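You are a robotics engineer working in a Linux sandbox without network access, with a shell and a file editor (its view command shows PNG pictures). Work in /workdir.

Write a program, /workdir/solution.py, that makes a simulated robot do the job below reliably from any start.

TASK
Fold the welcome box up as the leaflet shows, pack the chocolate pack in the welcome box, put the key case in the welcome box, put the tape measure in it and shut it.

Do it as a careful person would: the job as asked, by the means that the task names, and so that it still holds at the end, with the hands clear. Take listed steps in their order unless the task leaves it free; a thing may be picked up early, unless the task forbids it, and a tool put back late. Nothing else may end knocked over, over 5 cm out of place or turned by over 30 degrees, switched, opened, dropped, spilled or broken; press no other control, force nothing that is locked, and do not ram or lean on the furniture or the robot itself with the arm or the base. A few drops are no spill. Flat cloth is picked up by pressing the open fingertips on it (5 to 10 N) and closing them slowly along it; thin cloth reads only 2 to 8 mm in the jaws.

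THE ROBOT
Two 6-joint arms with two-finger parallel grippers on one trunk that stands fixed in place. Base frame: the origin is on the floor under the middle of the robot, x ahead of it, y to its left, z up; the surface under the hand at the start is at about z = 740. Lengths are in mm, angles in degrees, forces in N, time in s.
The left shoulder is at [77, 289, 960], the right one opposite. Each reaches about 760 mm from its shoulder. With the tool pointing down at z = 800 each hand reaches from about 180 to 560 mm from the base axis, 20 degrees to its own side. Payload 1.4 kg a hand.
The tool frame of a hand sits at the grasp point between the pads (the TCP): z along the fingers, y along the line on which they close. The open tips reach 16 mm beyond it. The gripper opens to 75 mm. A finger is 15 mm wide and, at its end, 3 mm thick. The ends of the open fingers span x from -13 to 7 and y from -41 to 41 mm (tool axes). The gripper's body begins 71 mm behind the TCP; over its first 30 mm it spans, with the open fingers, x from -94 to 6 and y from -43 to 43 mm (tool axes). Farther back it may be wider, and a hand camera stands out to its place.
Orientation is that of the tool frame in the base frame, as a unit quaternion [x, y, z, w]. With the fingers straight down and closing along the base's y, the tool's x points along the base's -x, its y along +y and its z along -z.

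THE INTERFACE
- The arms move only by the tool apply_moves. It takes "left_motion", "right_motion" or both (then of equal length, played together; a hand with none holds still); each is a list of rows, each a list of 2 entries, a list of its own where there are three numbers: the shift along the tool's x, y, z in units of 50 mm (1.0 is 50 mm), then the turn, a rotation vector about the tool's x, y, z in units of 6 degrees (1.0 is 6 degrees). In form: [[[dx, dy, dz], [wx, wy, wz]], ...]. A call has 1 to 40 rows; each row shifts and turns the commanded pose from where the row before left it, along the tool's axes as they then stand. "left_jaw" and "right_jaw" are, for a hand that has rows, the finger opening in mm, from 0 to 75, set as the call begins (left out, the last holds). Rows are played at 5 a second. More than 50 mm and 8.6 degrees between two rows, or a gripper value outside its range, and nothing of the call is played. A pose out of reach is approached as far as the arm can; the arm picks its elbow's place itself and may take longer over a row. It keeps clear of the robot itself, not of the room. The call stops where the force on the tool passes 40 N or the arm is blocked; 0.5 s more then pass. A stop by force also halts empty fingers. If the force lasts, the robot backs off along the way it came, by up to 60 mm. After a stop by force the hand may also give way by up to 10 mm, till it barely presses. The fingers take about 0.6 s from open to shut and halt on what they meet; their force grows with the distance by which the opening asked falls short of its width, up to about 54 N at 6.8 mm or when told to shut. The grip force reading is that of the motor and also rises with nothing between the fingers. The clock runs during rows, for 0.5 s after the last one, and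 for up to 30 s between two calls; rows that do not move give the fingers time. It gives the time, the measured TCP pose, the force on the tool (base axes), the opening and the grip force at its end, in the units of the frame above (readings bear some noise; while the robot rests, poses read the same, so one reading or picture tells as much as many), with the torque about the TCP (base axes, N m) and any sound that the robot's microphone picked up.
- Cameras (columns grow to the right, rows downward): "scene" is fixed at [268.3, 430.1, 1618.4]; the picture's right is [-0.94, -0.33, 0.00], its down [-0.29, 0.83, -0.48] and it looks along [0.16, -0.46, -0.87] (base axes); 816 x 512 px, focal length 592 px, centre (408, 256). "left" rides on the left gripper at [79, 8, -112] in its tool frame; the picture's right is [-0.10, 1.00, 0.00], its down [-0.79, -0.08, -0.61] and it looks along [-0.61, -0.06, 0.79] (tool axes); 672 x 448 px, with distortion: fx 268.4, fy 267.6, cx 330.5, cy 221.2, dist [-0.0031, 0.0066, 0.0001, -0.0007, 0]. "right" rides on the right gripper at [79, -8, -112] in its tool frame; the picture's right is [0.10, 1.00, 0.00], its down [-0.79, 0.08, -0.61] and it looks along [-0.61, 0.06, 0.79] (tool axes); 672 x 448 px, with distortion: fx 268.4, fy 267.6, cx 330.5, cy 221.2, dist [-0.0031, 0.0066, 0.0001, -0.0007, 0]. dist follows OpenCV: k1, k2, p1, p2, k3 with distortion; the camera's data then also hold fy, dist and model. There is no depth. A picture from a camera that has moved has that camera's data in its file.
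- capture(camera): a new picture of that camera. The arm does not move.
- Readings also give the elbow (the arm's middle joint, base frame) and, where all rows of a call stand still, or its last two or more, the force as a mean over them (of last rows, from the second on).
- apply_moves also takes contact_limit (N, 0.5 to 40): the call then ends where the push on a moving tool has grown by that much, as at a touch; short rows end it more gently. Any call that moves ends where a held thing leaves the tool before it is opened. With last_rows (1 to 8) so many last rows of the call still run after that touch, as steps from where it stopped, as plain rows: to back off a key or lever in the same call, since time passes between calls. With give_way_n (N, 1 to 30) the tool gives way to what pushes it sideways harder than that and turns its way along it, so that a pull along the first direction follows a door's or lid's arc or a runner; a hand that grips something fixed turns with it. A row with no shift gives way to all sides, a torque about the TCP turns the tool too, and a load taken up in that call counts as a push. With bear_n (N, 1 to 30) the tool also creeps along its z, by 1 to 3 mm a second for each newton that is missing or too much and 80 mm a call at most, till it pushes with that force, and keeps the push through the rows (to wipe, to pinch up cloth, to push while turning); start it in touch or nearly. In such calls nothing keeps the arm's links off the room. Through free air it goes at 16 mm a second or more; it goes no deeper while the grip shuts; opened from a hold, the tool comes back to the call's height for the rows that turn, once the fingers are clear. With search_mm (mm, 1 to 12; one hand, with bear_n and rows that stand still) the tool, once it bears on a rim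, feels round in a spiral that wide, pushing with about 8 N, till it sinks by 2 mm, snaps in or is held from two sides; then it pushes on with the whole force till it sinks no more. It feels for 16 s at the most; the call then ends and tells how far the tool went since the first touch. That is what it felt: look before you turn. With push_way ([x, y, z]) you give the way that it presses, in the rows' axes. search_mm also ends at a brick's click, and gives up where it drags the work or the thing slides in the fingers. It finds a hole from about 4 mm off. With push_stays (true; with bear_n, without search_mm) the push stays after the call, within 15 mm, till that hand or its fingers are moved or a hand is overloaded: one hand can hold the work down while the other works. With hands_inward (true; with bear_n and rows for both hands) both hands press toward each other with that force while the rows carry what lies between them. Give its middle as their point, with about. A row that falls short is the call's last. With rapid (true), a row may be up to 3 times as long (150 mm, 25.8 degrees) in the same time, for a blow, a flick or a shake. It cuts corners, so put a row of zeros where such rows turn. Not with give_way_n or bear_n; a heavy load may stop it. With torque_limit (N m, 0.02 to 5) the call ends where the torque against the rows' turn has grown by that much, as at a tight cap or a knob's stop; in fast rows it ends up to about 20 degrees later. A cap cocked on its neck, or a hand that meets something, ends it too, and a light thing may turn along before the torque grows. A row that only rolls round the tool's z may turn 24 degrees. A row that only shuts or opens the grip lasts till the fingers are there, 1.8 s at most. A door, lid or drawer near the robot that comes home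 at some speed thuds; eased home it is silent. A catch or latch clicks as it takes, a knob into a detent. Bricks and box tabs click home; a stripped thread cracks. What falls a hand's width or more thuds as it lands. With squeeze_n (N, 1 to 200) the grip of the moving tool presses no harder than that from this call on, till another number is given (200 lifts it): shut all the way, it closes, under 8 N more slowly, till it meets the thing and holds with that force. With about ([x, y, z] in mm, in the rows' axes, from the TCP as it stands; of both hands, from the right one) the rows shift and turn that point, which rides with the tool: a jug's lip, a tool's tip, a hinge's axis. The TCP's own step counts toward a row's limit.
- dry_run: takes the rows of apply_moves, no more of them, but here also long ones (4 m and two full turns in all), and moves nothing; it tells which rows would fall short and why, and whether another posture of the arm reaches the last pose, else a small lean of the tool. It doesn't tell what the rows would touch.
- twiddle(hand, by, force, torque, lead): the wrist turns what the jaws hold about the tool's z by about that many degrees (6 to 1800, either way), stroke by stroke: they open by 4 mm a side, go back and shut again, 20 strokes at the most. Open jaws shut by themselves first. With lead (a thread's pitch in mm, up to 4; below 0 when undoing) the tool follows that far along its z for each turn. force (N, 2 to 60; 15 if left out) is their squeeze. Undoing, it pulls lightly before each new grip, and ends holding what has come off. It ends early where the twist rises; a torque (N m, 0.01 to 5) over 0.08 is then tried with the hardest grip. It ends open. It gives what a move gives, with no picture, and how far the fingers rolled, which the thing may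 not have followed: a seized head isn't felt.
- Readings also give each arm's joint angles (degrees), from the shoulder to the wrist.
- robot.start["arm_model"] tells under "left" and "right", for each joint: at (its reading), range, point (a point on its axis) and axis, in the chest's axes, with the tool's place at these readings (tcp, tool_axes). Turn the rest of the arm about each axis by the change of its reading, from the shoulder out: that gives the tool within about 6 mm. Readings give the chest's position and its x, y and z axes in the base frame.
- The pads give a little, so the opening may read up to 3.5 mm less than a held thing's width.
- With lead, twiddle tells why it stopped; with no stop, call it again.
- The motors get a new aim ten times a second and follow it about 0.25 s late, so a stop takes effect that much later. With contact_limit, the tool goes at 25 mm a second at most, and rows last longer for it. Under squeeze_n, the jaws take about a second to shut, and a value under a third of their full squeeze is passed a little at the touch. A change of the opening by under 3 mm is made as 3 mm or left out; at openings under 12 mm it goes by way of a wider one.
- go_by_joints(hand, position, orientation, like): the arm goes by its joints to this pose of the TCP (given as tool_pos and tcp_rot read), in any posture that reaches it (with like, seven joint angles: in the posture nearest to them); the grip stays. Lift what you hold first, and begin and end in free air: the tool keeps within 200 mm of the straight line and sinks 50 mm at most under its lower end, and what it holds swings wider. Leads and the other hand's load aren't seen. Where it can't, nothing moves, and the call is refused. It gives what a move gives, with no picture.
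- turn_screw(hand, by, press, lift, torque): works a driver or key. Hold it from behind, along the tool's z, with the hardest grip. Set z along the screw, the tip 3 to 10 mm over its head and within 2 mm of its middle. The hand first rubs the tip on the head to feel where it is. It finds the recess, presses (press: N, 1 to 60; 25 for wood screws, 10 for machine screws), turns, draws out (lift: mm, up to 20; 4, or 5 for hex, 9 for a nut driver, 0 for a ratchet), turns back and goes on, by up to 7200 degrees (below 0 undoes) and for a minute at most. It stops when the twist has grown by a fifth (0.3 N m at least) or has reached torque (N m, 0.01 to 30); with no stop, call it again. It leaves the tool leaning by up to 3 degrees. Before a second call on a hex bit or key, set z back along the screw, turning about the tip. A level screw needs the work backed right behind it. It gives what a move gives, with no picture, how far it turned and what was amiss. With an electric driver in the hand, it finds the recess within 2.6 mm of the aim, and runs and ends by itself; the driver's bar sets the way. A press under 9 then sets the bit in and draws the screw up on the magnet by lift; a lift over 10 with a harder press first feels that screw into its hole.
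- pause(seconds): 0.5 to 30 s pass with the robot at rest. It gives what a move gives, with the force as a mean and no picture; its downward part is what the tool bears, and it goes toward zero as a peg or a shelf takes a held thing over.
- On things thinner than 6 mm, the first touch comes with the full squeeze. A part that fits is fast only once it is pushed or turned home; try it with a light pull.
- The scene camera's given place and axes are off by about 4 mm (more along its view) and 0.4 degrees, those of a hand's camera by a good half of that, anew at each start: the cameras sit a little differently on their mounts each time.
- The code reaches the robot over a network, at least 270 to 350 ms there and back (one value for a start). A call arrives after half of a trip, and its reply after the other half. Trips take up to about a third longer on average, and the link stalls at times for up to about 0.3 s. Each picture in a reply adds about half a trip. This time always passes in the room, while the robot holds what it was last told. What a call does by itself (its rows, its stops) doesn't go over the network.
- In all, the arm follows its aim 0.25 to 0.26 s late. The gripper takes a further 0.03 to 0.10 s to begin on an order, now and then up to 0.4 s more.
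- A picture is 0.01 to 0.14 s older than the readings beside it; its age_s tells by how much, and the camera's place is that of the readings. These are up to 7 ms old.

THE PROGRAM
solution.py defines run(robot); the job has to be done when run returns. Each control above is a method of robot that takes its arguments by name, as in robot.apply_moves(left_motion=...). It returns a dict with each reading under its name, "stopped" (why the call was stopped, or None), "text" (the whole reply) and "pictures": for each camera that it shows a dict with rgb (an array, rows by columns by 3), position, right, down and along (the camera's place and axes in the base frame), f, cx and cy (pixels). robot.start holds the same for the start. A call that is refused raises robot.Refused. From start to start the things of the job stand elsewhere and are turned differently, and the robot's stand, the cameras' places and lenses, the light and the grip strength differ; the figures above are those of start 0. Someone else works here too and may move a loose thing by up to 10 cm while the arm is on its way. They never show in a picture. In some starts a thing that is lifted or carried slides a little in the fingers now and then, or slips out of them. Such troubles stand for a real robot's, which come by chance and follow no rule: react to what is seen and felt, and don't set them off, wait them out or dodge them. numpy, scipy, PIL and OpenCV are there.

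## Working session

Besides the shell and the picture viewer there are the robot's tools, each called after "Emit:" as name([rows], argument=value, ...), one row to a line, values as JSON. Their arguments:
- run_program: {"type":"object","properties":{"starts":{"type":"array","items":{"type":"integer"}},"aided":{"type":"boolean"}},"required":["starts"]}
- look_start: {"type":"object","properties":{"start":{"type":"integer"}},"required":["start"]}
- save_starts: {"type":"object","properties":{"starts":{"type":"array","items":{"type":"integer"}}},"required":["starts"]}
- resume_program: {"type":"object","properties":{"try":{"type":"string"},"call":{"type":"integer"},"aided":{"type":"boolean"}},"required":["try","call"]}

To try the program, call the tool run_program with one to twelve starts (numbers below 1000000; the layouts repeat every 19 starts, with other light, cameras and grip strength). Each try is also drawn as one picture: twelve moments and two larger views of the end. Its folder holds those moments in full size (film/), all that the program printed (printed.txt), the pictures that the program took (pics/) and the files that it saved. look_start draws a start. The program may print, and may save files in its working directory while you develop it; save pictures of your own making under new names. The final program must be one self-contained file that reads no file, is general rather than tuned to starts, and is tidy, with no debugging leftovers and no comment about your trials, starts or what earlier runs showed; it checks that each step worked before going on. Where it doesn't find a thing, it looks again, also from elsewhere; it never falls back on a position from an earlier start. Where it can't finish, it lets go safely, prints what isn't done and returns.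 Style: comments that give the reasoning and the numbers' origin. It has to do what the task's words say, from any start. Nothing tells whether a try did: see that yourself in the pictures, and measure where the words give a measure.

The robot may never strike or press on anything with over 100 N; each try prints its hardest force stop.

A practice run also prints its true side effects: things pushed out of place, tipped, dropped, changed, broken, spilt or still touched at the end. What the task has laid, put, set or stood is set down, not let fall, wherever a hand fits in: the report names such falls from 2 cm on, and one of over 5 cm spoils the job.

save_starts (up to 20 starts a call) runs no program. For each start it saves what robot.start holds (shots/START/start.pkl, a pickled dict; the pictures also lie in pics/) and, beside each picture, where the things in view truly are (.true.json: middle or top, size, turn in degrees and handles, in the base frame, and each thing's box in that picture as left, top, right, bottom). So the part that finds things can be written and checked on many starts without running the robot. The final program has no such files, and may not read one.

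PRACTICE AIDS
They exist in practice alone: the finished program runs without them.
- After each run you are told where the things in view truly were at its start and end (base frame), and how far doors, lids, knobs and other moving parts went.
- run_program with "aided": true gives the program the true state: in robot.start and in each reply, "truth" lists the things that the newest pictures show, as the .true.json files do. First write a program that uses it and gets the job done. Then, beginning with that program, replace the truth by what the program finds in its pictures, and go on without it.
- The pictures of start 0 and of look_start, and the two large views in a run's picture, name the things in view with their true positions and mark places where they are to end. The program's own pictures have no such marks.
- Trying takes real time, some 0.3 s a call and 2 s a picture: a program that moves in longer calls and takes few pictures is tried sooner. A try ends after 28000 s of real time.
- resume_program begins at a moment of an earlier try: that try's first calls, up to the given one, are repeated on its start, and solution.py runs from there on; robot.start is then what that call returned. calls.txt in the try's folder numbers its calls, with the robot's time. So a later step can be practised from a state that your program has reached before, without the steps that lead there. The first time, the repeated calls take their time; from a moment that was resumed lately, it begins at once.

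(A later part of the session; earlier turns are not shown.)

```bash
cd /workdir; cat dev/p/10_geom* dev/p/20_arm* dev/p/30_blank*
```

```text
import re

import cv2
import numpy as np
from scipy import ndimage
from scipy.optimize import least_squares
from scipy.spatial.transform import Rotation

HANDS = ("left", "right")
SIDE = {"left": 1, "right": -1}
OTHER = {"left": "right", "right": "left"}
TABLE = 740.0   # height of the table; the calibration ties both arms to this plane
CARD = 2.7      # thickness of the card
TIP = np.array([-0.5, 0.0, 15.5])   # the middle of the shut fingertips' end, in the tool frame
PALM = np.array([6.0, 0.0, -71.0])  # the edge of the gripper's body between the fingers, on the camera's side
UP = np.array([0.0, 0.0, 1.0])


class Snag(Exception):
    """A step went wrong; the hands back off, look and try again."""


class GiveUp(Exception):
    """A step could not be done in several tries."""


# ---------------------------------------------------------------- poses as 4 x 4 matrices

def pose(position=(0, 0, 0), rotation=None):
    T = np.eye(4)
    T[:3, 3] = position
    if rotation is not None:
        T[:3, :3] = rotation
    return T


def turn(vector):
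    """The rotation matrix of a rotation vector in degrees."""
    v = np.radians(np.asarray(vector, float))
    angle = np.sqrt(v @ v)
    if angle < 1e-12:
        return np.eye(3)
    x, y, z = v / angle
    K = np.array([[0, -z, y], [z, 0, -x], [-y, x, 0]])
    return np.eye(3) + np.sin(angle) * K + (1 - np.cos(angle)) * K @ K


def turn_of(R):
    """The rotation vector, in degrees, of a rotation matrix."""
    return np.degrees(cv2.Rodrigues(np.ascontiguousarray(R))[0].ravel()) if np.trace(R) < 2.9 else \
        np.degrees(np.array([R[2, 1] - R[1, 2], R[0, 2] - R[2, 0], R[1, 0] - R[0, 1]]) * (9 - np.trace(R)) / 12)


def inv(T):
    return pose(-T[:3, :3].T @ T[:3, 3], T[:3, :3].T)


def carry(T, points):
    return np.asarray(points, float) @ T[:3, :3].T + T[:3, 3]


def small(six):
    """A pose from three shifts and a rotation vector."""
    return pose(six[:3], turn(six[3:]))


def gap(A, B):
    """B as seen from A, as three shifts and a rotation vector."""
    D = inv(A) @ B
    return np.r_[D[:3, 3], turn_of(D[:3, :3])]


def between(A, B, t):
    return A @ small(t * gap(A, B))


def unit(v):
    v = np.asarray(v, float)
    return v / np.linalg.norm(v)


def sind(angle):
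    return np.sin(np.radians(angle))


def cosd(angle):
    return np.cos(np.radians(angle))


DOWN = np.diag([-1.0, 1.0, -1.0])


def attitude(yaw=0.0, pitch=0.0, roll=0.0):
    """A hand that faces `yaw`, its fingers swung from straight down by `pitch` to its front and `roll` to its left."""
    return turn([0, 0, yaw]) @ turn([roll, 0, 0]) @ turn([0, -pitch, 0]) @ DOWN


# ---------------------------------------------------------------- the arms and their hidden errors

JOINTS = [0, 1, 3, 4, 5, 6]     # the third of the seven listed joints is a fixed dummy
# What a joint lags behind its aim through friction (degrees), as measured in free moves.
JOINT_LAG = np.array([0.08, 0.40, 0.40, 0.28, 0.24, 0.22])
# How far a joint gives per N m (degrees); the readings' torque against the lag shows 80 and 10 N m per radian.
JOINT_GIVE = np.degrees(1 / np.array([80, 80, 80, 10, 10, 10]))
# Spread of an arm's hidden errors: joint zeros, mount of the arm, mount of the hand, sag per N m.
ARM_SPREAD = np.r_[[1.2, 2.5, 2.5, 2.5, 1.5, 2.5], [5] * 3, [0.7] * 3, [2] * 3, [0.5] * 3, [0.01, 0.15, 0.2, 0.6, 0.6, 0.6]]
ARM_STATES = len(ARM_SPREAD)


class Arm:
    """Kinematics of one arm. `errors` turn what the motors read into where the hand truly is."""

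    def __init__(self, model, chest):
        self.zero = np.array(model["at"])[JOINTS]
        self.limits = np.array(model["range"], float)[JOINTS]
        self.limits[2, 0] = 36      # nearer to full stretch than 33 degrees at the elbow, the arm shakes and falls short
        self.points = carry(chest, np.array(model["point"])[JOINTS])
        self.axes = np.array([unit(chest[:3, :3] @ a) for a in np.array(model["axis"])[JOINTS]])
        self.tool = chest @ pose(model["tcp"], Rotation.from_matrix(np.array(model["tool_axes"]).T).as_matrix())

    def forward(self, q):
        """The tool's pose and each joint's point and axis."""
        R, t, points, axes = np.eye(3), np.zeros(3), [], []
        for point, axis, angle in zip(self.points, self.axes, q - self.zero):
            points.append(R @ point + t)
            axes.append(R @ axis)
            step = turn(axis * angle)
            t, R = t + R @ (point - step @ point), R @ step
        return pose(t, R) @ self.tool, np.array(points), np.array(axes)

    def inverse(self, T, q):
        """Joint angles for a pose, starting from q, and their distance from the nearest stop (below 0: out of reach)."""
        q = np.array(q, float)
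        for _ in range(40):
            now, points, axes = self.forward(q)
            miss = np.r_[T[:3, 3] - now[:3, 3], 200 * np.radians(turn_of(T[:3, :3] @ now[:3, :3].T))]
            if miss @ miss < 4e-4:
                return q, min((q - self.limits[:, 0]).min(), (self.limits[:, 1] - q).min())
            J = np.vstack([np.cross(axes, now[:3, 3] - points).T, 200 * axes.T])
            step = np.degrees(np.linalg.solve(J.T @ J + 4 * np.eye(6), J.T @ miss))
            q += step * min(1, 20 / abs(step).max())
            q[5] = (q[5] + 180) % 360 - 180
        return q, -99.0

    def giving(self, q, on_tool=TIP):
        """How far the command must lead each joint (degrees) per newton that a point of the tool pushes along x, y and z."""
        T, points, axes = self.forward(q)
        return JOINT_GIVE[:, None] * np.cross(axes, carry(T, on_tool) - points) / 1000

    def weight(self, q):
        """Rough torque of the arm's own weight at each joint (N m), from guessed link masses."""
        T, p, axes = self.forward(q)
        masses = np.array([0, 1.4, 1.0, 0.45, 0.4, 0.7])
        middles = np.array([p[0], (p[1] + p[2]) / 2, (p[2] + p[3]) / 2, p[4], p[5], 0.8 * p[5] + 0.2 * T[:3, 3]])
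        levers = np.array([masses[i:] @ (middles[i:] - p[i]) for i in range(6)])
        return (np.cross(levers, [0, 0, -9.81e-3]) * axes).sum(1)

    def mount(self, errors):
        return pose(self.points[0]) @ small(errors[6:12]) @ pose(-self.points[0])

    def true_pose(self, q, errors, weight=None):
        weight = self.weight(q) if weight is None else weight
        return self.mount(errors) @ self.forward(q + errors[:6] + errors[18:] * weight)[0] @ small(errors[12:18])

    def aim(self, T, q, errors):
        """The motor angles that truly bring the hand to T, and their distance from the stops."""
        bent, reach = self.inverse(inv(self.mount(errors)) @ T @ inv(small(errors[12:18])), q + errors[:6])
        q = bent - errors[:6]
        q = q - errors[18:] * self.weight(q)
        return q, -99.0 if reach == -99.0 else min((q - self.limits[:, 0]).min(), (self.limits[:, 1] - q).min())


class Belief:
    """A Kalman filter over both arms' hidden errors, the scene camera's error and the box's place."""

    PART = {"left": slice(0, ARM_STATES), "right": slice(ARM_STATES, 2 * ARM_STATES),
            "scene": slice(2 * ARM_STATES, 2 * ARM_STATES + 6), "box": slice(2 * ARM_STATES + 6, 2 * ARM_STATES + 9)}

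    def __init__(self):
        spread = np.r_[ARM_SPREAD, ARM_SPREAD, [4, 4, 6, 0.4, 0.4, 0.4], [30, 30, 10]]
        self.mean = np.zeros(len(spread))
        self.cov = np.diag(spread ** 2)

    def box(self, mean=None):
        """The box's frame: origin on the table under the middle of its floor, x to its back wall, y to its left."""
        x, y, yaw = (self.mean if mean is None else mean)[self.PART["box"]]
        return pose([x, y, TABLE], turn([0, 0, yaw]))

    def box_moved(self, shift, angle, to=None):
        """Forget the box's place by so many mm and degrees; `to` is where it is thought to be now."""
        part = self.PART["box"]
        self.cov[part, part] += np.diag([shift, shift, angle]) ** 2.0
        if to is not None:
            self.mean[part] = to

    def box_seen(self, place, cov):
        part = self.PART["box"]
        self.cov[part, :], self.cov[:, part] = 0, 0
        self.mean[part], self.cov[part, part] = place, cov

    def linear(self, predict, parts):
        """A predicted pose and how it changes with the states of the named parts."""
        T = predict(self.mean)
        H = np.zeros((6, len(self.mean)))
        for part in parts:
            for i in range(self.PART[part].start, self.PART[part].stop):
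                nudged = self.mean.copy()
                nudged[i] += 0.05
                H[:, i] = gap(T, predict(nudged)) / 0.05
        return T, H

    def learn(self, H, prior, change, posterior):
        """Take over a fit that moved a predicted pose by `change` and shrank its covariance to `posterior`."""
        gain = self.cov @ H.T @ np.linalg.inv(prior)
        self.mean = self.mean + gain @ change
        self.cov = self.cov - gain @ (prior - posterior) @ gain.T
        self.cov = (self.cov + self.cov.T) / 2


# ---------------------------------------------------------------- the box's panels

# Each panel of the blank: its parent, a point and the direction of its crease (turning about it folds the panel up),
# and its outline, all in the box's frame with the blank flat. Measured from rectified pictures and fitted to 0.3 mm.
# An outline point marked True begins a cut edge that shows against the table.
def _left_panels():
    return {
        "front ear": ("front", (0, 100), (1, 0), [(-62.5, 100, False), (-62.5, 154.7, True), (-110, 154.7, True),
                                                  (-122.7, 131, True), (-125.9, 100, False)]),
        "back ear": ("back", (0, 100), (1, 0), [(125.9, 100, True), (122.7, 131, True), (110, 154.7, True),
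                                                (62.5, 154.7, False), (62.5, 100, False)]),
        "outer": ("floor", (0, 103), (1, 0), [(60, 103, False), (60, 157, True), (60, 172.5, False), (-60, 172.5, True),
                                              (-60, 157, False), (-60, 103, False)]),
        "top": ("outer", (0, 172.5), (1, 0), [(56, 172.5, False), (56, 179.2, False), (-56, 179.2, False),
                                              (-56, 172.5, False)]),
        "inner": ("top", (0, 179.2), (1, 0), [(55.6, 179.2, True), (53, 245.5, True), (42, 245.5, False), (20, 245.5, True),
                                              (-20, 245.5, False), (-42, 245.5, True), (-53, 245.5, True),
                                              (-55.6, 179.2, False)]),
        "wing": ("lid", (0, 92.5), (1, 0), [(235.3, 92.5, True), (214.4, 152.1, True), (177.4, 152.1, True),
                                            (166, 143.4, True), (155, 134.6, True), (140.2, 119, True), (132.5, 104, False),
                                            (131, 92.5, False)]),
    }


PANELS = {
    "floor": (None, None, None, [(59.3, -103, False), (59.3, 103, False), (-59.3, 103, False), (-59.3, -103, False)]),
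    "front": ("floor", (-59.3, 0), (0, 1), [(-59.3, -100, False), (-59.3, 100, False), (-127.5, 100, True), (-127.5, 11, False),
                                            (-118, 5, False), (-118, -5, False), (-127.5, -11, True), (-127.5, -100, False)]),
    "back": ("floor", (59.3, 0), (0, -1), [(127.8, -100, False), (127.8, 100, False), (59.3, 100, False), (59.3, -100, False)]),
    "lid": ("back", (127.8, 0), (0, -1), [(241.5, -92.5, False), (241.5, 92.5, False), (127.8, 92.5, False),
                                          (127.8, -92.5, False)]),
    "tuck": ("lid", (241.5, 0), (0, -1), [(241.5, -87.6, True), (282.4, -87.6, True), (291, -86, True), (298, -81.4, True),
                                          (302.7, -74.4, True), (304.5, -66, True), (304.5, 66, True), (302.7, 74.4, True),
                                          (298, 81.4, True), (291, 86, True), (282.4, 87.6, True), (241.5, 87.6, False)]),
}
for _name, (_parent, _point, _axis, _line) in _left_panels().items():
    _own = _parent in ("outer", "top")
    PANELS["left " + _name] = ("left " * _own + _parent, _point, _axis, _line)
    # Mirrored and run through backwards, so that every outline goes anticlockwise.
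    PANELS["right " + _name] = ("right " * _own + _parent, (0, -_point[1]), (-1, 0),
                                [(x, -y, _line[i - 1][2]) for i, (x, y, _) in reversed(list(enumerate(_line)))])
CREASES = [name for name in PANELS if name != "floor"]
HALF_DEPTH, HALF_WIDTH, WALL = 59.3, 103.0, 68.5     # from the floor's middle to its creases; the walls' height
LID, TUCK = 113.7, 63.0                              # from crease to crease or end
SIDE_FLAP = 142.5                                    # outer wall, top and inner wall together


def panel_poses(angles):
    """Where each panel lies in the box's frame when the creases stand at `angles` (degrees, 0 if not named)."""
    poses = {}
    for name, (parent, point, axis, _) in PANELS.items():
        if parent is None:
            poses[name] = np.eye(4)
        else:
            hinge = np.array([*point, CARD / 2])
            R = turn(np.array([*axis, 0.0]) * angles.get(name, 0.0))
            poses[name] = poses[parent] @ pose(hinge - R @ hinge, R)
    return poses


def edge_points(names, step=5.0, every=False):
    """Points on the panels' cut edges (on all edges with `every`), the outward direction at each and its panel."""
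    points, outward, owners = [], [], []
    for name in names:
        line = PANELS[name][3]
        for a, b in zip(line, line[1:] + line[:1]):
            if a[2] or every:
                along = np.array([b[0] - a[0], b[1] - a[1], 0.0])
                count = max(1, int(np.linalg.norm(along) / step))
                for t in (np.arange(count) + 0.5) / count:
                    points.append(np.array([a[0], a[1], CARD]) + t * along)
                    outward.append(unit([along[1], -along[0], 0]))
                    owners.append(name)
    return np.array(points), np.array(outward), np.array(owners)
```

```bash
cd /workdir; cat dev/p/50_rig.py dev/p/55_frames.py
```

```text
# ---------------------------------------------------------------- moving the hands by their true poses

ROW_TIME = 0.2


def tip_at(point, rotation, on_tool=TIP):
    """The tool pose that puts a point of the tool on `point`."""
    return pose(np.asarray(point, float) - rotation @ on_tool, rotation)


class Rig:
    """Both arms and the cameras. Poses are true ones; the hidden errors and the joints' friction are made up for."""

    def __init__(self, robot):
        self.robot, self.reply = robot, robot.start
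        axes = Rotation.from_matrix(np.array(self.reply["chest axes"]).T).as_matrix()
        self.arms = {h: Arm(self.reply["arm_model"][h], pose(self.reply["chest position"], axes)) for h in HANDS}
        self.belief = Belief()
        self.camera = dict(CAMERA_MOUNT)
        self.wanted, self.lead, self.command, self.goal, self.push = {}, {}, {}, {}, {}
        self.astray, self.holder, self.rolling = True, None, HANDS[0]
        self.clicks = dict.fromkeys(HANDS, 0)           # heard while each side wall was the one being rolled
        self.bearing = dict.fromkeys(HANDS, TIP)        # the point of each tool that pushes
        self.items, self.packed = {}, []                # where the things on the table were last seen; those in the box
        self.seen = dict.fromkeys(CREASES, 0.0)         # the creases' angles as last seen
        self.angles = dict(self.seen)                   # and as the steps since then should have left them
        self.regain()

    def errors(self, hand, mean=None):
        return (self.belief.mean if mean is None else mean)[Belief.PART[hand]]

    def read_pose(self, hand):
        return pose(self.reply[hand + "_tool_pos"], Rotation.from_quat(self.reply[hand + "_tcp_rot"]).as_matrix())

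    def joints(self, hand, read=None):
        """Motor angles, from the tool's pose because that reads finer than the angles do."""
        listed = np.array(self.reply[hand + "_joint angles"])[JOINTS]
        return self.arms[hand].inverse(self.read_pose(hand) if read is None else read, listed)[0]

    def where(self, hand):
        return self.arms[hand].true_pose(self.joints(hand), self.errors(hand))

    def force(self, hand):
        return np.array(self.reply[hand + "_force"], float)

    def width(self, hand):
        return self.reply[hand + "_grip_width"]

    def take_over(self, hand):
        """Rows are steps from the commanded pose, which no reading tells: set it to where the hand is."""
        try:
            self.reply = self.robot.go_by_joints(hand=hand, position=list(self.reply[hand + "_tool_pos"]),
                                                 orientation=list(self.reply[hand + "_tcp_rot"]),
                                                 like=list(self.reply[hand + "_joint angles"]))
        except self.robot.Refused:
            pass
        self.rest(hand)

    def rest(self, hand):
        self.command[hand], self.wanted[hand] = self.read_pose(hand), self.joints(hand)
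        self.lead[hand], self.goal[hand], self.push[hand] = np.zeros(6), self.where(hand), np.zeros(3)

    def tip(self, hand):
        return carry(self.where(hand), TIP)

    def load(self, hand):
        """The force that the fingertips put on what they touch, from how far the joints lag their command."""
        q = self.joints(hand)
        lag = self.arms[hand].inverse(self.command[hand], q)[0] - q - self.lead[hand]
        return np.linalg.lstsq(self.arms[hand].giving(q) / JOINT_LAG[:, None], lag / JOINT_LAG, rcond=None)[0]

    def firmer(self, hand):
        """The push that would have kept the fingertips on their goal against what they meet now."""
        q = self.joints(hand)
        T, points, axes = self.arms[hand].forward(q)
        soft = np.cross(axes, carry(T, TIP) - points).T @ np.radians(self.arms[hand].giving(q))
        return self.push[hand] + np.linalg.solve(soft, carry(self.goal[hand], TIP) - self.tip(hand))

    def reach(self, hand, poses):
        """The least distance of any joint from its stop over these poses (degrees; below 0: out of reach)."""
        q, least = self.wanted[hand], np.inf
        for T in poses:
            q, room = self.arms[hand].aim(T, q, self.errors(hand))
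            least = min(least, room)
            if room < 0:
                break
        return least

    def eased(self, hand, T, room=6.0):
        """The pose with its tips swung away from the shoulder just far enough to keep every joint `room` from its stop."""
        tip = carry(T, TIP)
        axis = unit(np.cross(tip - self.arms[hand].points[0], UP))
        for angle in range(0, 61, 4):
            swung = tip_at(tip, turn(angle * axis) @ T[:3, :3])
            if self.posture(hand, swung)[1] > room:
                return swung
        return T

    def posture(self, hand, T):
        """Motor angles for a pose, found from the rest posture turned toward it, and their distance from the stops."""
        arm = self.arms[hand]
        was, now = arm.tool[:3, 3] - arm.points[0], T[:3, 3] - arm.points[0]
        q = arm.zero + [np.degrees(np.arctan2(np.cross(was, now) @ arm.axes[0], was[:2] @ now[:2])), 20, -10, -30, 0, 0]
        seed, _, axes = arm.forward(q)
        roll = turn_of(T[:3, :3] @ seed[:3, :3].T) @ axes[5]
        return arm.aim(T, q + [0, 0, 0, 0, 0, roll], self.errors(hand))

    def way(self, hand, T, start=None):
        """Poses up to T with the tips on a straight line and the wrist's joints turning evenly, clear of their stops."""
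        start = self.goal[hand] if start is None else start
        first, last = self.posture(hand, start)[0], self.posture(hand, T)[0]
        poses = []
        for t in np.linspace(0, 1, 7)[1:-1]:
            even = self.arms[hand].true_pose(first + t * (last - first), self.errors(hand))
            straight = tip_at((1 - t) * carry(start, TIP) + t * carry(T, TIP), even[:3, :3])
            poses.append(self.eased(hand, straight, 3))
        return poses + [T]

    def _aim(self, hand, q):
        """The pose to command for motor angles q: they need a lead for the joints' friction and for the push."""
        arm = self.arms[hand]
        self.wanted[hand] = q
        return arm.forward(q + self.lead[hand] + arm.giving(q, self.bearing[hand]) @ self.push[hand])[0]

    def _play(self, aims, jaws, holding=False, **options):
        """Play lists of commanded poses. A stop by force, or by the loss of what a hand is `holding`, is a snag."""
        count = max(len(a) for a in aims.values())
        moving, stops = {*aims, *jaws}, 0
        aims = {h: aims.get(h, [self.command[h]] * count) for h in HANDS}
        done = 0
        while done < count:
            rows, ends, before = {h: [] for h in HANDS}, [], dict(self.command)
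            while done + len(ends) < count and len(rows["left"]) < 32:
                starts, goals = dict(self.command), {h: aims[h][done + len(ends)] for h in HANDS}
                gaps = np.array([gap(starts[h], goals[h]) for h in HANDS])
                # A row may shift by 50 mm and turn by 8.6 degrees.
                parts = int(max(np.linalg.norm(gaps[:, :3], axis=1).max() / 45, np.linalg.norm(gaps[:, 3:], axis=1).max() / 8)) + 1
                for hand in HANDS:
                    for part in range(parts):
                        T = between(starts[hand], goals[hand], (part + 1) / parts)
                        step, self.command[hand] = gap(self.command[hand], T), T
                        rows[hand].append([(step[:3] / 50).tolist(), (step[3:] / 6).tolist()])
                ends.append(len(rows["left"]))
            try:
                self.hear(self.robot.apply_moves(**{h + "_motion": rows[h] for h in moving},
                                                 **{h + "_jaw": float(w) for h, w in jaws.items()}, **options))
            except self.robot.Refused as refusal:
                for hand in HANDS:
                    self.rest(hand)
                self.command, self.astray = before, True
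                raise Snag(f"a move was refused: {refusal}") from None
            stopped = self.reply["stopped"]
            if not stopped and "out of reach" in self.reply["text"]:
                stopped = "an arm fell short of its pose"
            if not stopped:
                done += len(ends)
                continue
            # Any stop sets both commands to the measured poses. Card that slides between the fingers is taken for
            # a thing lost; that is no reason to end the move.
            self.astray, stops = True, stops + 1
            row = re.search(r"row (\d+)", stopped)
            if "left the tool" not in stopped or holding or stops > 6:
                for hand in HANDS:
                    self.rest(hand)
                raise Snag(stopped)
            self.command, moving = {h: self.read_pose(h) for h in HANDS}, set(HANDS)
            done += min(np.searchsorted(ends, int(row.group(1))), len(ends) - 1) if row else len(ends) - 1

    def hear(self, reply):
        self.reply = reply
        self.clicks[self.rolling] += str(reply.get("heard")).count("click")

    def locked(self, hand):
        """Whether both tabs of that side wall have clicked home."""
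        return self.clicks[hand] >= 2

    def wait(self, seconds):
        self.hear(self.robot.pause(seconds=seconds))

    def regain(self):
        """With both hands in free air, make the commanded poses known again after a stop."""
        if self.astray:
            for hand in HANDS:
                self.take_over(hand)
            self.astray = False

    def move(self, paths, speed=120.0, jaws=None, wait=0, push=None, **options):
        """Take each hand through its poses (lists of equal length, passed together) at `speed` mm/s.

        `push` gives the force that a hand's tips are to exert, for the last pose or for each; it lasts until it is changed."""
        jaws, push = jaws or {}, push or {}
        paths = {h: [self.goal[h]] + (list(p) if isinstance(p, list) else [p]) for h, p in paths.items()}
        legs = max([len(p) for p in paths.values()], default=2 if push else 0)
        braced = self.holder and OTHER[self.holder] in push and self.holder not in push
        paths.update({h: [self.goal[h]] * legs for h in (HANDS if braced else push) if h not in paths})
        forces = {}
        for hand in paths:
            asked = np.array(push.get(hand, self.push[hand]), float)
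            forces[hand] = np.linspace(self.push[hand], asked, legs) if asked.ndim == 1 else np.vstack([self.push[hand], asked])
        if braced:
            # The hand that holds the box down takes half of the other's level push; the table's friction takes the rest.
            forces[self.holder][1:, :2] = -0.5 * forces[OTHER[self.holder]][1:, :2]
        dense = {h: [] for h in paths}
        for leg in range(1, legs):
            gaps = np.array([gap(p[leg - 1], p[leg]) for p in paths.values()])
            shift, angle = np.linalg.norm(gaps[:, :3], axis=1).max(), np.linalg.norm(gaps[:, 3:], axis=1).max()
            rise = max(np.linalg.norm(f[leg] - f[leg - 1]) for f in forces.values())
            # A turn counts as 3 mm a degree. A row may turn 8.6 degrees at most, and each newton turns it by up to 1.5.
            count = int(np.ceil(max(max(shift, 3 * angle) / (speed * ROW_TIME), (angle + 1.5 * rise) / 6.5, 1e-6)))
            for hand, path in paths.items():
                f = forces[hand]
                dense[hand] += [(between(path[leg - 1], path[leg], t), f[leg - 1] + t * (f[leg] - f[leg - 1]))
                                for t in np.arange(1, count + 1) / count]
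        angles = {}
        for hand, stations in dense.items():
            q, angles[hand] = self.wanted[hand], []
            for T, _ in stations:
                q, room = self.arms[hand].aim(T, q, self.errors(hand))
                if room < 0.5:
                    raise Snag(f"the {hand} hand cannot reach {np.round(T[:3, 3])} (joints {np.round(q)})")
                angles[hand].append(q)
        aims = {}
        for hand, qs in angles.items():
            aims[hand] = []
            for q, (_, force) in zip(qs, dense[hand]):
                self.lead[hand] = np.clip(self.lead[hand] + 3 * (q - self.wanted[hand]), -JOINT_LAG, JOINT_LAG)
                self.push[hand] = force
                aims[hand].append(self._aim(hand, q))
            self.goal[hand] = paths[hand][-1]
        aims = {h: aims.get(h) or [self.command[h]] for h in {*aims, *jaws}}
        count = max(len(a) for a in aims.values()) + wait
        self._play({h: (a + a[-1:] * count)[:count] for h, a in aims.items()}, jaws, **options)

    def travel(self, stops, speed=180.0, **options):
        """Take the hands through free air by way of their stops."""
        paths = {}
        for hand, poses in stops.items():
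            poses = poses if isinstance(poses, list) else [poses]
            paths[hand] = [T for start, end in zip([self.goal[hand]] + poses, poses) for T in self.way(hand, end, start)]
        count = max(len(p) for p in paths.values())
        self.move({h: (p + p[-1:] * count)[:count] for h, p in paths.items()}, speed, **options)

    def hold_down(self, hand, T, newtons):
        """Set shut fingertips on the box's floor at T, from just above, and keep them pressed there."""
        self.move({hand: T}, 40)
        self.move({}, push={hand: -newtons * UP})
        self.holder = hand

    def let_up(self):
        hand, self.holder = self.holder, None
        self.move({}, push={hand: np.zeros(3)})

    def settle(self, *hands, within=0.8):
        """Nudge free hands until the readings put them on their goals."""
        for _ in range(3):
            off = [h for h in hands if np.linalg.norm(gap(self.goal[h], self.where(h))[:3]) > within]
            if not off:
                return
            aims = {}
            for hand in off:
                q = self.arms[hand].aim(self.goal[hand], self.wanted[hand], self.errors(hand))[0]
                miss, lead = q - self.joints(hand), self.lead[hand]
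                # A joint that must turn back first has to cross its friction band.
                back = (miss * lead < 0) & (abs(miss) > 0.08)
                self.lead[hand] = np.clip(np.where(back, 0.7 * np.sign(miss) * JOINT_LAG, lead + 0.8 * miss), -1.5, 1.5)
                aims[hand] = [self._aim(hand, q)]
            self._play(aims, {})

    def look(self, name):
        return Picture(name, self.robot.capture(camera=name)["pictures"][name])

    def viewpoint(self, picture):
        """A function from the filter's state to the true pose of the camera that took a picture."""
        if picture.name == "scene":
            return lambda mean: picture.given @ small(mean[Belief.PART["scene"]])
        hand, arm = picture.name, self.arms[picture.name]
        q = self.joints(hand, picture.given @ inv(CAMERA_MOUNT[hand]))
        weight = arm.weight(q)
        return lambda mean: arm.true_pose(q, self.errors(hand, mean), weight) @ self.camera[hand]

    def view(self, name):
        picture = self.look(name)
        return View(picture, self.viewpoint(picture)(self.belief.mean), self.camera.get(name))

    def sight_blank(self, picture):
        """Learn from the edges of the flat blank. Tells whether they were found where they were expected."""
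        camera = self.viewpoint(picture)
        T, H = self.belief.linear(lambda mean: inv(self.belief.box(mean)) @ camera(mean), [picture.name, "box"])
        # Play in the joints shifts a hand's camera by about 0.7 mm and 0.15 degrees from picture to picture.
        play = [0.01] * 6 if picture.name == "scene" else [0.7] * 3 + [0.15] * 3
        prior = H @ self.belief.cov @ H.T + np.diag(play) ** 2
        change, cov, count = fit_flat_edges(picture, T, prior, *edge_points(PANELS)[:2])
        log('sight', picture.name, count, change)  # dev
        if count >= 55:       # a clear view shows 100 to 230 edge points
            self.belief.learn(H, prior, change, cov)
        return count >= 55


# ---------------------------------------------------------------- poses tied to the box

def place_of(B):
    return np.array([B[0, 3], B[1, 3], np.degrees(np.arctan2(B[1, 0], B[0, 0]))])


def box_at(place):
    return pose([place[0], place[1], TABLE], turn([0, 0, place[2]]))


def sided(hand, point, yaw=0.0, pitch=0.0, elevation=90.0):
    """The tips at `point`. The figures are those for the left hand; for the right one they are mirrored."""
    side = SIDE[hand]
    return tip_at([point[0], side * point[1], point[2]], attitude(side * yaw, pitch, side * (elevation - 90)))


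def inbox(rig, hand, *figures):
    return rig.belief.box() @ sided(hand, *figures)


def box_vector(rig, hand, vector):
    return rig.belief.box()[:3, :3] @ (np.asarray(vector, float) * [1, SIDE[hand], 1])


def lid_frame(lid, back=90.0):
    """In the box's frame: the origin on the lid's crease, z along the lid and x out of its outer face."""
    return pose([HALF_DEPTH, 0, CARD / 2], turn([0, 90 - back, 0])) @ pose([0, 0, WALL], turn([0, -lid, 0]))


def on_front(rig, hand, front, height=50.0):
    """The jaws astride the front wall. The hand leans to its own side, which keeps its wrist off the tuck flap."""
    return rig.belief.box() @ pose([-HALF_DEPTH, 0, CARD / 2], turn([0, front - 90, 0])) @ sided(hand, (0, 52, height), -90, 50)


def on_wing(rig, hand, wing, lid, back=90.0, radius=20.0, along=45.0):
    """The jaws astride a wing, `radius` from its crease. The wrist cannot turn back far enough to lie along a flat one."""
    point = (-radius * sind(wing), 92.5 + radius * cosd(wing), along)
    return rig.belief.box() @ lid_frame(lid, back) @ sided(hand, point, max(wing, 24) - 90, 58)


# Where the hands look at the box from: the tips in mm from the box's middle, then yaw and pitch. From BESIDE, which is
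# clear of the box in any state, a camera sees the box between its fingers; the hands wait there between the steps.
BESIDE, ABOVE, ASIDE = ((-70, 235, 240), -60, 36), ((-40, 140, 280), -70, 14), ((-30, 280, 270), -80, 36)
LOW = ((-20, 215, 120), -85, 45)


def lookout(rig, hand, figures=BESIDE):
    return rig.eased(hand, pose(rig.belief.box()[:3, 3]) @ sided(hand, *figures), 4)


def expected_box(rig, views):
    """A fit that starts from what the steps so far should have made of the box."""
    fixed, covered = [], []
    for hand in filter(rig.locked, HANDS):
        covered += [f"{hand} {panel}" for panel in ("front ear", "back ear", "inner")]
        fixed += covered + [f"{hand} outer", f"{hand} top", "front", "back"]
    angles = {**rig.angles, **dict.fromkeys(fixed, 89.6)}
    if sum(map(rig.locked, HANDS)) == 1:
        angles.update(front=88, back=88)
    if angles["lid"] > 75:
        covered += ["tuck", "left wing", "right wing"]
    part = Belief.PART["box"]
    fit = BoxFit(views, rig.belief.mean[part], angles, np.sqrt(np.diag(rig.belief.cov)[part]) + 2, fixed, covered)
    return fit, {**rig.seen, **{name: angles[name] for name in fixed}}


def inspect(rig, first=BESIDE):
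    """Learn the box's place and the angles of its creases, from more and more sides while there is doubt. Gives the views."""
    views = []
    for figures in (first, ABOVE, ASIDE):
        rig.travel({hand: lookout(rig, hand, figures) for hand in HANDS}, jaws=dict.fromkeys(HANDS, 75), squeeze_n=200, wait=1)
        rig.regain()
        views += [rig.view(name) for name in HANDS + ("scene",) * (figures is ASIDE)]
        fit, earlier = expected_box(rig, views)
        if fit.follow():
            break
        if figures is not first:
            fit.search(earlier)
            if fit.share > 0.7:
                break
    inspected(rig, fit, views)  # dev
    if fit.share < 0.6:
        raise GiveUp("finding the box again")
    rig.belief.box_seen(fit.state[:3], fit.cov[:3, :3])
    rig.angles.update(fit.angles(fit.state))
    rig.seen = dict(rig.angles)
    for view in views[:2]:
        note_items(rig, view, 0.75)
    if figures is not BESIDE:
        rig.travel({hand: lookout(rig, hand) for hand in HANDS})
    return views


def back_off(rig):
    """After a snag: stop pushing, let go, and draw each hand back along its fingers till it is above the box."""
    rig.holder, rig.bearing = None, dict.fromkeys(HANDS, TIP)
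    rig.move({}, push=dict.fromkeys(HANDS, np.zeros(3)))
    rig.move({}, jaws={h: min(75, rig.width(h) + 14) for h in HANDS}, wait=3, squeeze_n=200)
    for hand in HANDS:
        T = rig.goal[hand]
        if np.linalg.norm(gap(T, lookout(rig, hand))[:3]) > 40:
            rise = max(TABLE + 250 - T[2, 3], 0)
            drawn = [T @ pose([0, 0, -d]) for d in (25, 50, 75)]
            above = [pose(t * max(rise + 75 * T[2, 2], 0) * UP) @ drawn[-1] for t in (0.3, 0.6, 1)]
            rig.move({hand: [rig.eased(hand, P, 4) for P in drawn + above]}, 100)
```

```bash
cd /workdir; cat dev/p/80_walls.py dev/p/99_run.py
```

```text
# ---------------------------------------------------------------- the walls

# Folded card keeps about 0.58 of the greatest angle at which it was held, once it has been held for three times its
# creep time of 4 s. So a wall that is to stand upright has to be bent almost flat and kept there.
SET_TIME = 12.0


def crosswise(rig):
    """The planes across the back and the front crease while the box stands turned, each worked by the hand on its side."""
    behind = "left" if place_of(rig.belief.box())[2] > 0 else "right"
    return Across(rig, behind, (1, 0)), Across(rig, OTHER[behind], (-1, 0), -24)


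def overbend(rig, plane, stations, moment, pitch):
    """Push the front or back wall over with shut fingertips, let it take its set and ease it back."""
    hand = plane.hand
    poses, pushes = plane.arc(HALF_DEPTH, stations, moment, pitch)
    rig.move({hand: poses}, 100, push={hand: pushes})
    state(rig, 'over')  # dev
    # From 135 degrees on the ears' roots wedge against the side flaps; another 4 N take the wall to about 145.
    rig.move({}, push={hand: pushes[-1] + 4 * unit(pushes[-1])})
    state(rig, 'firmer')  # dev
    rig.wait(SET_TIME)
    state(rig, 'held')  # dev
    poses, pushes = plane.arc(HALF_DEPTH, [stations[-1], (120, 55, 42), (66, 55, 30)], 0, pitch)
    rig.move({hand: poses}, 120, push={hand: pushes})


def fold_back(rig):
    """Fold the back wall up: first by the lid's far end, then right over with the fingertips."""
    back, front = crosswise(rig)
    far, near = back.hand, front.hand
    holder = Across(rig, near, (-1, 0))
    rig.travel({near: holder.at(14, 60, 45)}, jaws={near: 0})
    rig.move({near: holder.at(14, 12, 45)})
    rig.hold_down(near, holder.at(14, 1, 45, outer=3), 20)
    if rig.angles["back"] < 38:
        radius, angle = take_flap(rig, back, HALF_DEPTH, WALL + LID + TUCK, "tuck", 8, 29)
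        rig.angles["back"] = 48
        swing_flap(rig, back, HALF_DEPTH, radius, [angle, 35, 60, 88, 96], 340)
        state(rig, 'swung')  # dev
        rig.wait(7)
        swing_flap(rig, back, HALF_DEPTH, radius, [96, 88, 60, 56])
        rig.move({}, jaws={far: 30}, wait=2)
        rig.move({far: back.polar(HALF_DEPTH, radius + 55, 54, 54, 12)})
    begin = max(30, rig.angles["back"] - 20)
    rig.travel({far: [back.at(315, 150, 42, 10), back.at(270, 55, 28, 10)]}, jaws={far: 0})
    rig.move({far: back.arc(HALF_DEPTH, [(begin - 1, 55, 28), (begin, 55, 28)], 0, 10)[0]}, 140)
    state(rig, 'behind')  # dev
    rig.angles.update(back=85, lid=-3)
    stations = [(55, 55, 28), (80, 55, 32), (100, 55, 42), (135, 55, 52), (158, 53, 58)]
    overbend(rig, back, [(begin, 55, 28)] + [s for s in stations if s[0] > begin], 340, 10)
    rig.let_up()
    rig.move({far: [back.at(170, 70, 34, 10), back.at(240, 130, 50, 10)], near: [holder.at(30, 25, 45), holder.at(120, 120, 55)]}, 160)
    rig.belief.box_moved(5, 3)


def fold_front(rig):
    """Fold the front wall up. It is too short to be lifted by its edge, so the blank is tipped back by its lid first."""
    back, front = crosswise(rig)
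    far, near = back.hand, front.hand
    holder = Across(rig, far, (1, 0), -24)
    rig.travel({near: [front.at(165, 50, 32), front.at(150, 5, 30)]}, jaws={near: 0})
    if rig.angles["front"] < 20:
        radius, angle = take_flap(rig, back, HALF_DEPTH, WALL + LID + TUCK, "tuck", 8, 29)
        swing_flap(rig, back, HALF_DEPTH, radius, [angle, angle - 28])
        state(rig, 'tipped')  # dev
        begin = 14
        rig.move({near: front.at(114, 4, 30)}, 80)
        swing_flap(rig, back, HALF_DEPTH, radius, [angle - 28, angle - 4])
        rig.move({}, jaws={far: 30}, wait=2)
        rig.move({far: rig.eased(far, back.polar(HALF_DEPTH, radius + 50, angle - 4, angle - 4, 12))})
        state(rig, 'let go')  # dev
    else:
        begin = rig.angles["front"] - 12
        rig.move({near: front.arc(HALF_DEPTH, [(begin - 1, 55, 30), (begin, 55, 30)], 0)[0]}, 80)
        rig.travel({far: rig.eased(far, holder.at(170, 275, 70, 10))})
    inward = [rig.eased(far, T) for T in (holder.at(25, 275, 80, 10), holder.at(10, 140, 86, 5))] + [holder.at(14, 12, 84, 5)]
    rig.move({far: inward}, 160, jaws={far: 0})
    rig.hold_down(far, holder.at(16, 1, 83, 5), 22)
    state(rig, 'hold')  # dev
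    rig.angles["front"] = 85
    stations = [(40, 55, 30), (75, 55, 32), (100, 55, 40), (158, 55, 42)]
    overbend(rig, front, [(begin, 55, 30)] + [s for s in stations if s[0] > begin], 240, 0)
    rig.let_up()
    rig.move({near: [front.at(135, 60, 40), front.at(170, 120, 65)]}, 160)
    rig.move({far: inward[::-1] + [rig.eased(far, holder.at(200, 275, 75, 10))]}, 160)
    rig.belief.box_moved(4, 2)


def fold_ears(rig, hand):
    """Fold in the ears on one side that stand out, while the other hand holds the floor down."""
    other = OTHER[hand]

    def holder(v, z):
        return rig.belief.box() @ pose([5, 0, z], turn([0, -12, 0])) @ sided(other, (0, v, 0), -90, 20)

    def behind_ear(wall, angle, pitch, elevation, radius=38.0):
        """The tips 5 mm behind the ear, low on it so that the hand passes under the lid's wing; and the push there."""
        P = panel_poses({wall: rig.angles[wall], f"left {wall} ear": angle})[f"left {wall} ear"]
        up = HALF_DEPTH + np.interp(angle, [90, 130], [18, 13])
        point = carry(P, [up if wall == "back" else -up, 100 + radius, CARD / 2 - 5])
        return inbox(rig, hand, point, 0, pitch, elevation), (box_vector(rig, hand, 2.2 * P[:3, 2]) - 0.5 * UP) * (angle > 0)

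    rig.travel({other: holder(25, 110)}, jaws={other: 0})
    rig.move({other: holder(25, 12)}, 140)
    rig.hold_down(other, holder(25, 3), 18)
    rig.travel({hand: inbox(rig, hand, (0, 225, 70), 0, 5, 45)}, jaws={hand: 0})
    for wall, way in (("back", 1), ("front", -1)):
        name = f"{hand} {wall} ear"
        if rig.angles[name] >= EAR_IN:
            continue
        angles = [min(rig.angles[name], 0) - 22, -10, 10, 30, 50, 70, 90, 110, 130, 150 if way > 0 else 143]
        # Behind the back ear the hand has to lean forward as it comes round, to stay off the back wall.
        leans = [(np.interp(a, [30, 90, 150], [0, 20, 32]), np.interp(a, [30, 150], [38, 32])) if way > 0 else (0, 42) for a in angles]
        poses, pushes = zip(*[behind_ear(wall, a, *lean) for a, lean in zip(angles, leans)])
        behind = abs(carry(inv(rig.belief.box()) @ poses[0], TIP)[0]) + 12
        rig.move({hand: [inbox(rig, hand, (85 * way, 205, 45), 0, 0, 40), inbox(rig, hand, (behind * way, 172, 22), 0, 0, 40), poses[0]]}, 160)
        rig.angles[name] = 92
        rig.move({hand: list(poses[1:])}, 120, push={hand: pushes[1:]})
        state(rig, 'ear', [hand])  # dev
        rig.wait(8)
        path = [*poses[-2:4:-1], behind_ear(wall, 60, *leans[5], 70)[0], inbox(rig, hand, (0, 205, 55), 0, 8, 42)]
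        rig.move({hand: path}, 160, push={hand: np.zeros((len(path), 3))})
    rig.let_up()
    rig.move({other: [holder(25, 20), holder(25, 120)]}, 160)
    rig.move({hand: inbox(rig, hand, (-20, 230, 120), -20, 10, 65)}, 160)
    rig.belief.box_moved(4, 2)


def square_walls(rig, hand):
    """Folding the ears leaves both walls leaning out, and the ears then stand too high for the side walls to roll over.

    One hand sets the front wall upright and keeps it so; the other brings the back wall forward by the lid's wing."""
    other = OTHER[hand]
    front, back, lid = (rig.angles[name] for name in ("front", "back", "lid"))
    wing = rig.angles[hand + " wing"] + 8
    rig.travel({other: on_front(rig, other, front, 110), hand: on_wing(rig, hand, wing, lid, back, 90, 70)}, jaws={other: 36, hand: 50})
    rig.move({other: on_front(rig, other, front), hand: on_wing(rig, hand, wing, lid, back)}, 80)
    rig.move({}, jaws=dict.fromkeys(HANDS, 0), wait=4)
    state(rig, 'pinch %.1f %.1f' % (rig.width('left'), rig.width('right')))  # dev
    if min(rig.width(h) for h in HANDS) < 1:
        raise Snag("the fingers missed the front wall or the wing")
    rig.angles.update(front=85, back=85, lid=lid + 2)
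    rig.move({other: on_front(rig, other, 91)}, 60, push={other: -5 * UP})
    rig.move({hand: [on_wing(rig, hand, wing, *angles) for angles in np.linspace([lid, back], [lid + 5, 93], 4)[1:]]}, 80)
    state(rig, 'upright')  # dev
    rig.wait(2)
    rig.move({other: on_front(rig, other, 87), hand: on_wing(rig, hand, wing, lid + 3, 87)}, 60, push={other: np.zeros(3)})
    rig.move({}, jaws=dict.fromkeys(HANDS, 30), wait=2)
    rig.move({other: on_front(rig, other, 87, 110), hand: on_wing(rig, hand, wing, lid + 3, 87, 90, 70)})
    rig.belief.box_moved(4, 2)


def rolled(rig, hand):
    return rig.angles[hand + " top"] + rig.angles[hand + " inner"]


def roll_side(rig, hand):
    """Fold the outer side wall up and roll its inner wall over the ears."""
    plane = Across(rig, hand, (0, SIDE[hand]), -4)

    def behind_inner(outer, roll, opening=70.0, off=3.0):
        """The inner finger just behind the inner wall, which is rolled by `roll` from the outer one; and the wall's normal.

        The hand leans more and more to the front, to stay off the lid's wing and the other hand."""
        P = panel_poses({"left outer": outer, "left top": roll / 2, "left inner": roll / 2})["left inner"]
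        point = carry(P, [0, 227, CARD / 2 - off])
        elevation = np.interp(outer + roll, [50, 70, 100, 145, 175, 205, 220], [36, 38, 49, 55, 73, 88, 90])
        pitch = np.interp(outer + roll, [50, 145, 210, 240], [22, 30, 37, 44])
        return plane.at(*point[1:], elevation, pitch, -opening / 2), plane.force(*P[1:3, 2])

    outer, roll = rig.angles[hand + " outer"], rolled(rig, hand)
    if outer < 35 and roll < 45:
        radius, angle = take_flap(rig, plane, HALF_WIDTH, SIDE_FLAP, hand + " inner", 7, 18)
        rig.angles[hand + " outer"], outer, roll = 47, 47, 6
        swing_flap(rig, plane, HALF_WIDTH, radius, [angle, 35, 60, 88], 200)
        state(rig, 'swung', [hand])  # dev
        rig.wait(5)
        swing_flap(rig, plane, HALF_WIDTH, radius, [88, 60, 56])
        rig.move({}, jaws={hand: 30}, wait=1)
        rig.move({hand: plane.polar(HALF_WIDTH, 170, 56, 56, 12)})
    rig.angles.update({hand + " outer": 52, hand + " top": 45, hand + " inner": 40})
    if roll < 45:
        # The inner finger raises the flap and rolls it over.
        entry = behind_inner(outer - 7, roll)[0]
        rig.travel({hand: rig.eased(hand, entry @ pose([0, 0, -55]))}, jaws={hand: 70})
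        rig.move({hand: entry})
        state(rig, 'behind', [hand])  # dev
        for stations, force in ((((55, 12), (68, 18), (80, 22), (87, 30)), 1.5), (((86, 45), (86, 60), (86, 75)), 3)):
            poses, normals = zip(*[behind_inner(max(o, outer), max(r, roll + 5)) for o, r in stations])
            rig.move({hand: list(poses)}, 80, push={hand: force * np.array(normals)})
            state(rig, 'roll', [hand])  # dev
    else:
        # A flap that has sprung back half rolled would only roll further, so the outer finger raises it. Pictures hardly
        # tell how far it has sprung back, so the finger starts below the 50 degrees at which it comes to rest.
        angles = np.linspace(min(outer, 50) - 14, 90, 6)
        poses = [plane.at(HALF_WIDTH + 55 * cosd(a) + 3 * sind(a), 55 * sind(a), 34, 22, 35) for a in angles]
        rig.travel({hand: rig.eased(hand, poses[0] @ pose([0, 0, -55]))}, jaws={hand: 70})
        rig.move({hand: poses}, 80, push={hand: plane.force(-2.5, 0)})
        state(rig, 'raised', [hand])  # dev
    # The outer finger ends up behind the outer wall and keeps it upright.
    for roll, opening, u in ((90, 60, 0), (105, 57, 6), (120, 53, 15), (135, 45, 26), (150, 35, 38)):
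        rig.move({hand: pose(box_vector(rig, hand, (u, 0, 0))) @ behind_inner(89, roll, opening)[0]}, 60, jaws={hand: opening}, push={hand: plane.force(-1, -2.5)})
        state(rig, 'roll %d' % roll, [hand])  # dev
        if rig.tip(hand)[2] > carry(rig.goal[hand], TIP)[2] + 12:
            raise Snag("the inner wall is caught on an ear")
    rig.angles.update({hand + " outer": 90, hand + " top": 86, hand + " inner": 94})


def floor_holder(rig, hand, z):
    """Shut fingertips over the floor at the hand's own end of the box, leaning to the front, away from the lid."""
    return inbox(rig, hand, (-5, 57, z), 0, 25, 82)


def fold_side(rig, hand):
    """Roll one side wall over and lock it, while the other hand holds the floor down."""
    other, rig.rolling = OTHER[hand], hand
    rig.travel({other: floor_holder(rig, other, 110)}, jaws={other: 0})
    rig.move({other: floor_holder(rig, other, 15)}, 140)
    rig.hold_down(other, floor_holder(rig, other, 5), 18)
    if rig.clicks[hand]:      # one tab is home already and keeps the wall rolled
        rig.travel({hand: astride(rig, hand, 94, 105)}, jaws={hand: 40})
        rig.move({hand: astride(rig, hand, 92, 36)}, 80)
    else:
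        roll_side(rig, hand)
    lock_side(rig, hand)
    rig.let_up()
    rig.move({other: [floor_holder(rig, other, z) for z in (30, 120)]}, 140)
    rig.belief.box_moved(4, 2)


def astride(rig, hand, v, z):
    """The jaws astride the side wall and leaning along it, so that the palm can press on its top."""
    return inbox(rig, hand, (34, v, z), 0, 45)


def lock_side(rig, hand):
    """Seat the inner wall's two tabs in the floor.

    They scrape over the floor to their slots under a firm squeeze on the doubled wall. That also holds the inner wall up,
    so they only drop in as the squeeze is eased while the palm bears on the wall's top."""
    rig.move({hand: astride(rig, hand, 92, 28)}, 60, jaws={hand: 28}, push={hand: np.zeros(3), OTHER[hand]: -12 * UP})
    rig.bearing[hand] = PALM
    for v, opening in ((95, 22), (98, 17)):
        rig.move({hand: astride(rig, hand, v, 24)}, 60, jaws={hand: opening}, wait=1)
    for squeeze, newtons in ((18, 8), (28, 12), (40, 16)):
        rig.move({hand: astride(rig, hand, 99, 20)}, push={hand: np.zeros(3)})
        rig.move({}, jaws={hand: 0}, squeeze_n=squeeze, wait=6)
        state(rig, 'firm %.1f %.1f' % (rig.width(hand), rig.reply[hand + '_grip_force']), [hand])  # dev
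        rig.move({}, jaws={hand: 0}, squeeze_n=5, wait=2)
        rig.move({hand: astride(rig, hand, 99, 17)}, push={hand: -newtons * UP}, wait=5)
        state(rig, 'squeezed %.1f %.1f' % (rig.width(hand), rig.reply[hand + '_grip_force']), [hand])  # dev
        rig.move({}, jaws={hand: 15}, wait=2)
        state(rig, 'open', [hand])  # dev
        if rig.locked(hand):
            break
    rig.move({}, jaws={hand: 20}, squeeze_n=200)
    rig.move({}, push={hand: -20 * UP}, wait=3)
    state(rig, 'pressed', [hand])  # dev
    rig.move({}, push={hand: np.zeros(3)})
    rig.bearing[hand] = TIP
    rig.move({hand: [astride(rig, hand, 100, 45), inbox(rig, hand, (10, 105, 110), 0, 30)]}, 100)


# ---------------------------------------------------------------- the job

WALL_UP, EAR_IN, WING_IN = 76, 76, 84     # least angles at which the next fold still clears these panels


def achieve(rig, what, done, step, first=None, look=inspect, tries=4):
    """Repeat a step until a look shows it done. `first` is what has to be seen to before each try."""
    for _ in range(tries):
        if done():
            return
        if first:
            first()
        log('>>', what)  # dev
        mark(rig, what)  # dev
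        try:
            step()
            look(rig)
        except Snag as snag:
            print(f"{what}: {snag}; looking again")
            log('SNAG', snag)  # dev
            recover(rig, look)
    if not done():
        raise GiveUp(what)


def recover(rig, look):
    rig.belief.box_moved(15, 8)
    for _ in range(3):
        try:
            back_off(rig)
            return look(rig)
        except Snag as snag:
            print(f"backing off: {snag}")
            log('SNAG AGAIN', snag)  # dev
    raise GiveUp("getting the hands clear")


def stands_at(rig, goal, shift, angle):
    miss = abs(place_of(rig.belief.box()) - goal)
    return miss[:2].max() < shift and miss[2] < angle


def clear_way(rig, room, margin=4):
    """Move aside whatever lies nearer than `margin` to where the card and the fingers are going."""
    for _ in range(len(ITEMS) + 2):
        name = next(iter(room.in_the_way(margin)), None)
        if name is None:
            return
        achieve(rig, f"moving the {name} aside", lambda: name not in room.in_the_way(margin), lambda: set_aside(rig, name, room),
                look=lambda rig: find_items(rig, name))
        if rig.angles["back"] > 20:
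            inspect(rig)


def straighten(rig, room, shift=15, angle=5):
    """Bring the box to where both arms reach all its parts."""
    achieve(rig, "setting the box straight", lambda: stands_at(rig, room.home, shift, angle), lambda: shift_box(rig, room.home),
            lambda: clear_way(rig, room), tries=6)


def raise_walls(rig, room):
    """Steps 1 and 2 of the leaflet. The hands work on these walls from the sides, so the blank is turned for them."""
    if rig.angles['left back ear'] > 50: return  # dev
    if rig.angles['back'] < 20:  # dev
        achieve(rig, "turning the blank", lambda: stands_at(rig, room.turned, 25, 8), lambda: swing_blank(rig, room.turned),
                lambda: clear_way(rig, room, 16))
    for wall, fold in (("back", fold_back), ("front", fold_front)):
        achieve(rig, f"folding the {wall} wall up", lambda: rig.angles[wall] >= WALL_UP, lambda: fold(rig), lambda: clear_way(rig, room))


def turn_in_ears(rig, room, hand, least=EAR_IN):
    """Step 3 of the leaflet."""
    achieve(rig, f"folding the {hand} ears in", lambda: min(rig.angles[f"{hand} {wall} ear"] for wall in ("front", "back")) >= least,
            lambda: fold_ears(rig, hand), lambda: straighten(rig, room, 18, 6))


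def close_side(rig, room, hand):
    """Steps 4 and 5 of the leaflet."""
    def prepare():
        flat = rig.angles[hand + " outer"] < 20
        if flat:
            turn_in_ears(rig, room, hand, EAR_IN - 8)
        if not any(map(rig.locked, HANDS)):
            # The wing that is pinched stays a little bent, so it had better be the far one, unless this flap is in the way.
            achieve(rig, "setting the walls upright", lambda: min(rig.angles["front"], rig.angles["back"]) >= 81,
                    lambda: square_walls(rig, OTHER[hand] if flat else hand), lambda: straighten(rig, room, 22, 8))
        straighten(rig, room, 18, 7)
        clear_way(rig, room)

    achieve(rig, f"rolling the {hand} side wall", lambda: rig.locked(hand), lambda: fold_side(rig, hand), prepare)


def fold_box(rig, room):
    raise_walls(rig, room)
    for hand in HANDS:
        if not rig.locked('left'):  # dev
            turn_in_ears(rig, room, hand)
    for hand in HANDS:
        close_side(rig, room, hand)
        # With one side locked the back wall stands firm, and the lid can be bent out of the hands' way.
        if not rig.packed:  # dev
            achieve(rig, "bending the lid back", lambda: rig.angles["lid"] < -10, lambda: open_lid(rig), lambda: straighten(rig, room, 22, 8))


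def pack_box(rig, room):
    for name in ITEMS:
        achieve(rig, f"packing the {name}", lambda: name in rig.packed, lambda: pack(rig, name, room),
                lambda: straighten(rig, room, 25, 10), lambda rig: check_packed(rig, name), tries=5)


def close_box(rig, room):
    """Steps 6 and 7 of the leaflet."""
    angles = rig.angles

    def wings():
        return min(angles[hand + " wing"] for hand in HANDS)

    def ready():
        straighten(rig, room)

    achieve(rig, "folding the wings in", lambda: wings() >= 35, lambda: swing_wings(rig), ready)
    achieve(rig, "squaring the wings", lambda: wings() >= WING_IN, lambda: clamp_wings(rig), ready)
    achieve(rig, "folding the tuck flap", lambda: angles["tuck"] >= 36, lambda: crease_tuck(rig), ready)
    achieve(rig, "shutting the lid", lambda: angles["lid"] >= 85, lambda: shut_lid(rig), ready, lambda rig: inspect(rig, LOW), tries=1)


def job(rig):
    if not hasattr(rig, 'room'):  # dev
        survey(rig)
        rig.room = Workspace(rig)
        gauge(rig)  # dev
        find_items(rig, *ITEMS)
    room = rig.room
    fold_box(rig, room)
    pack_box(rig, room)
    close_box(rig, room)
```

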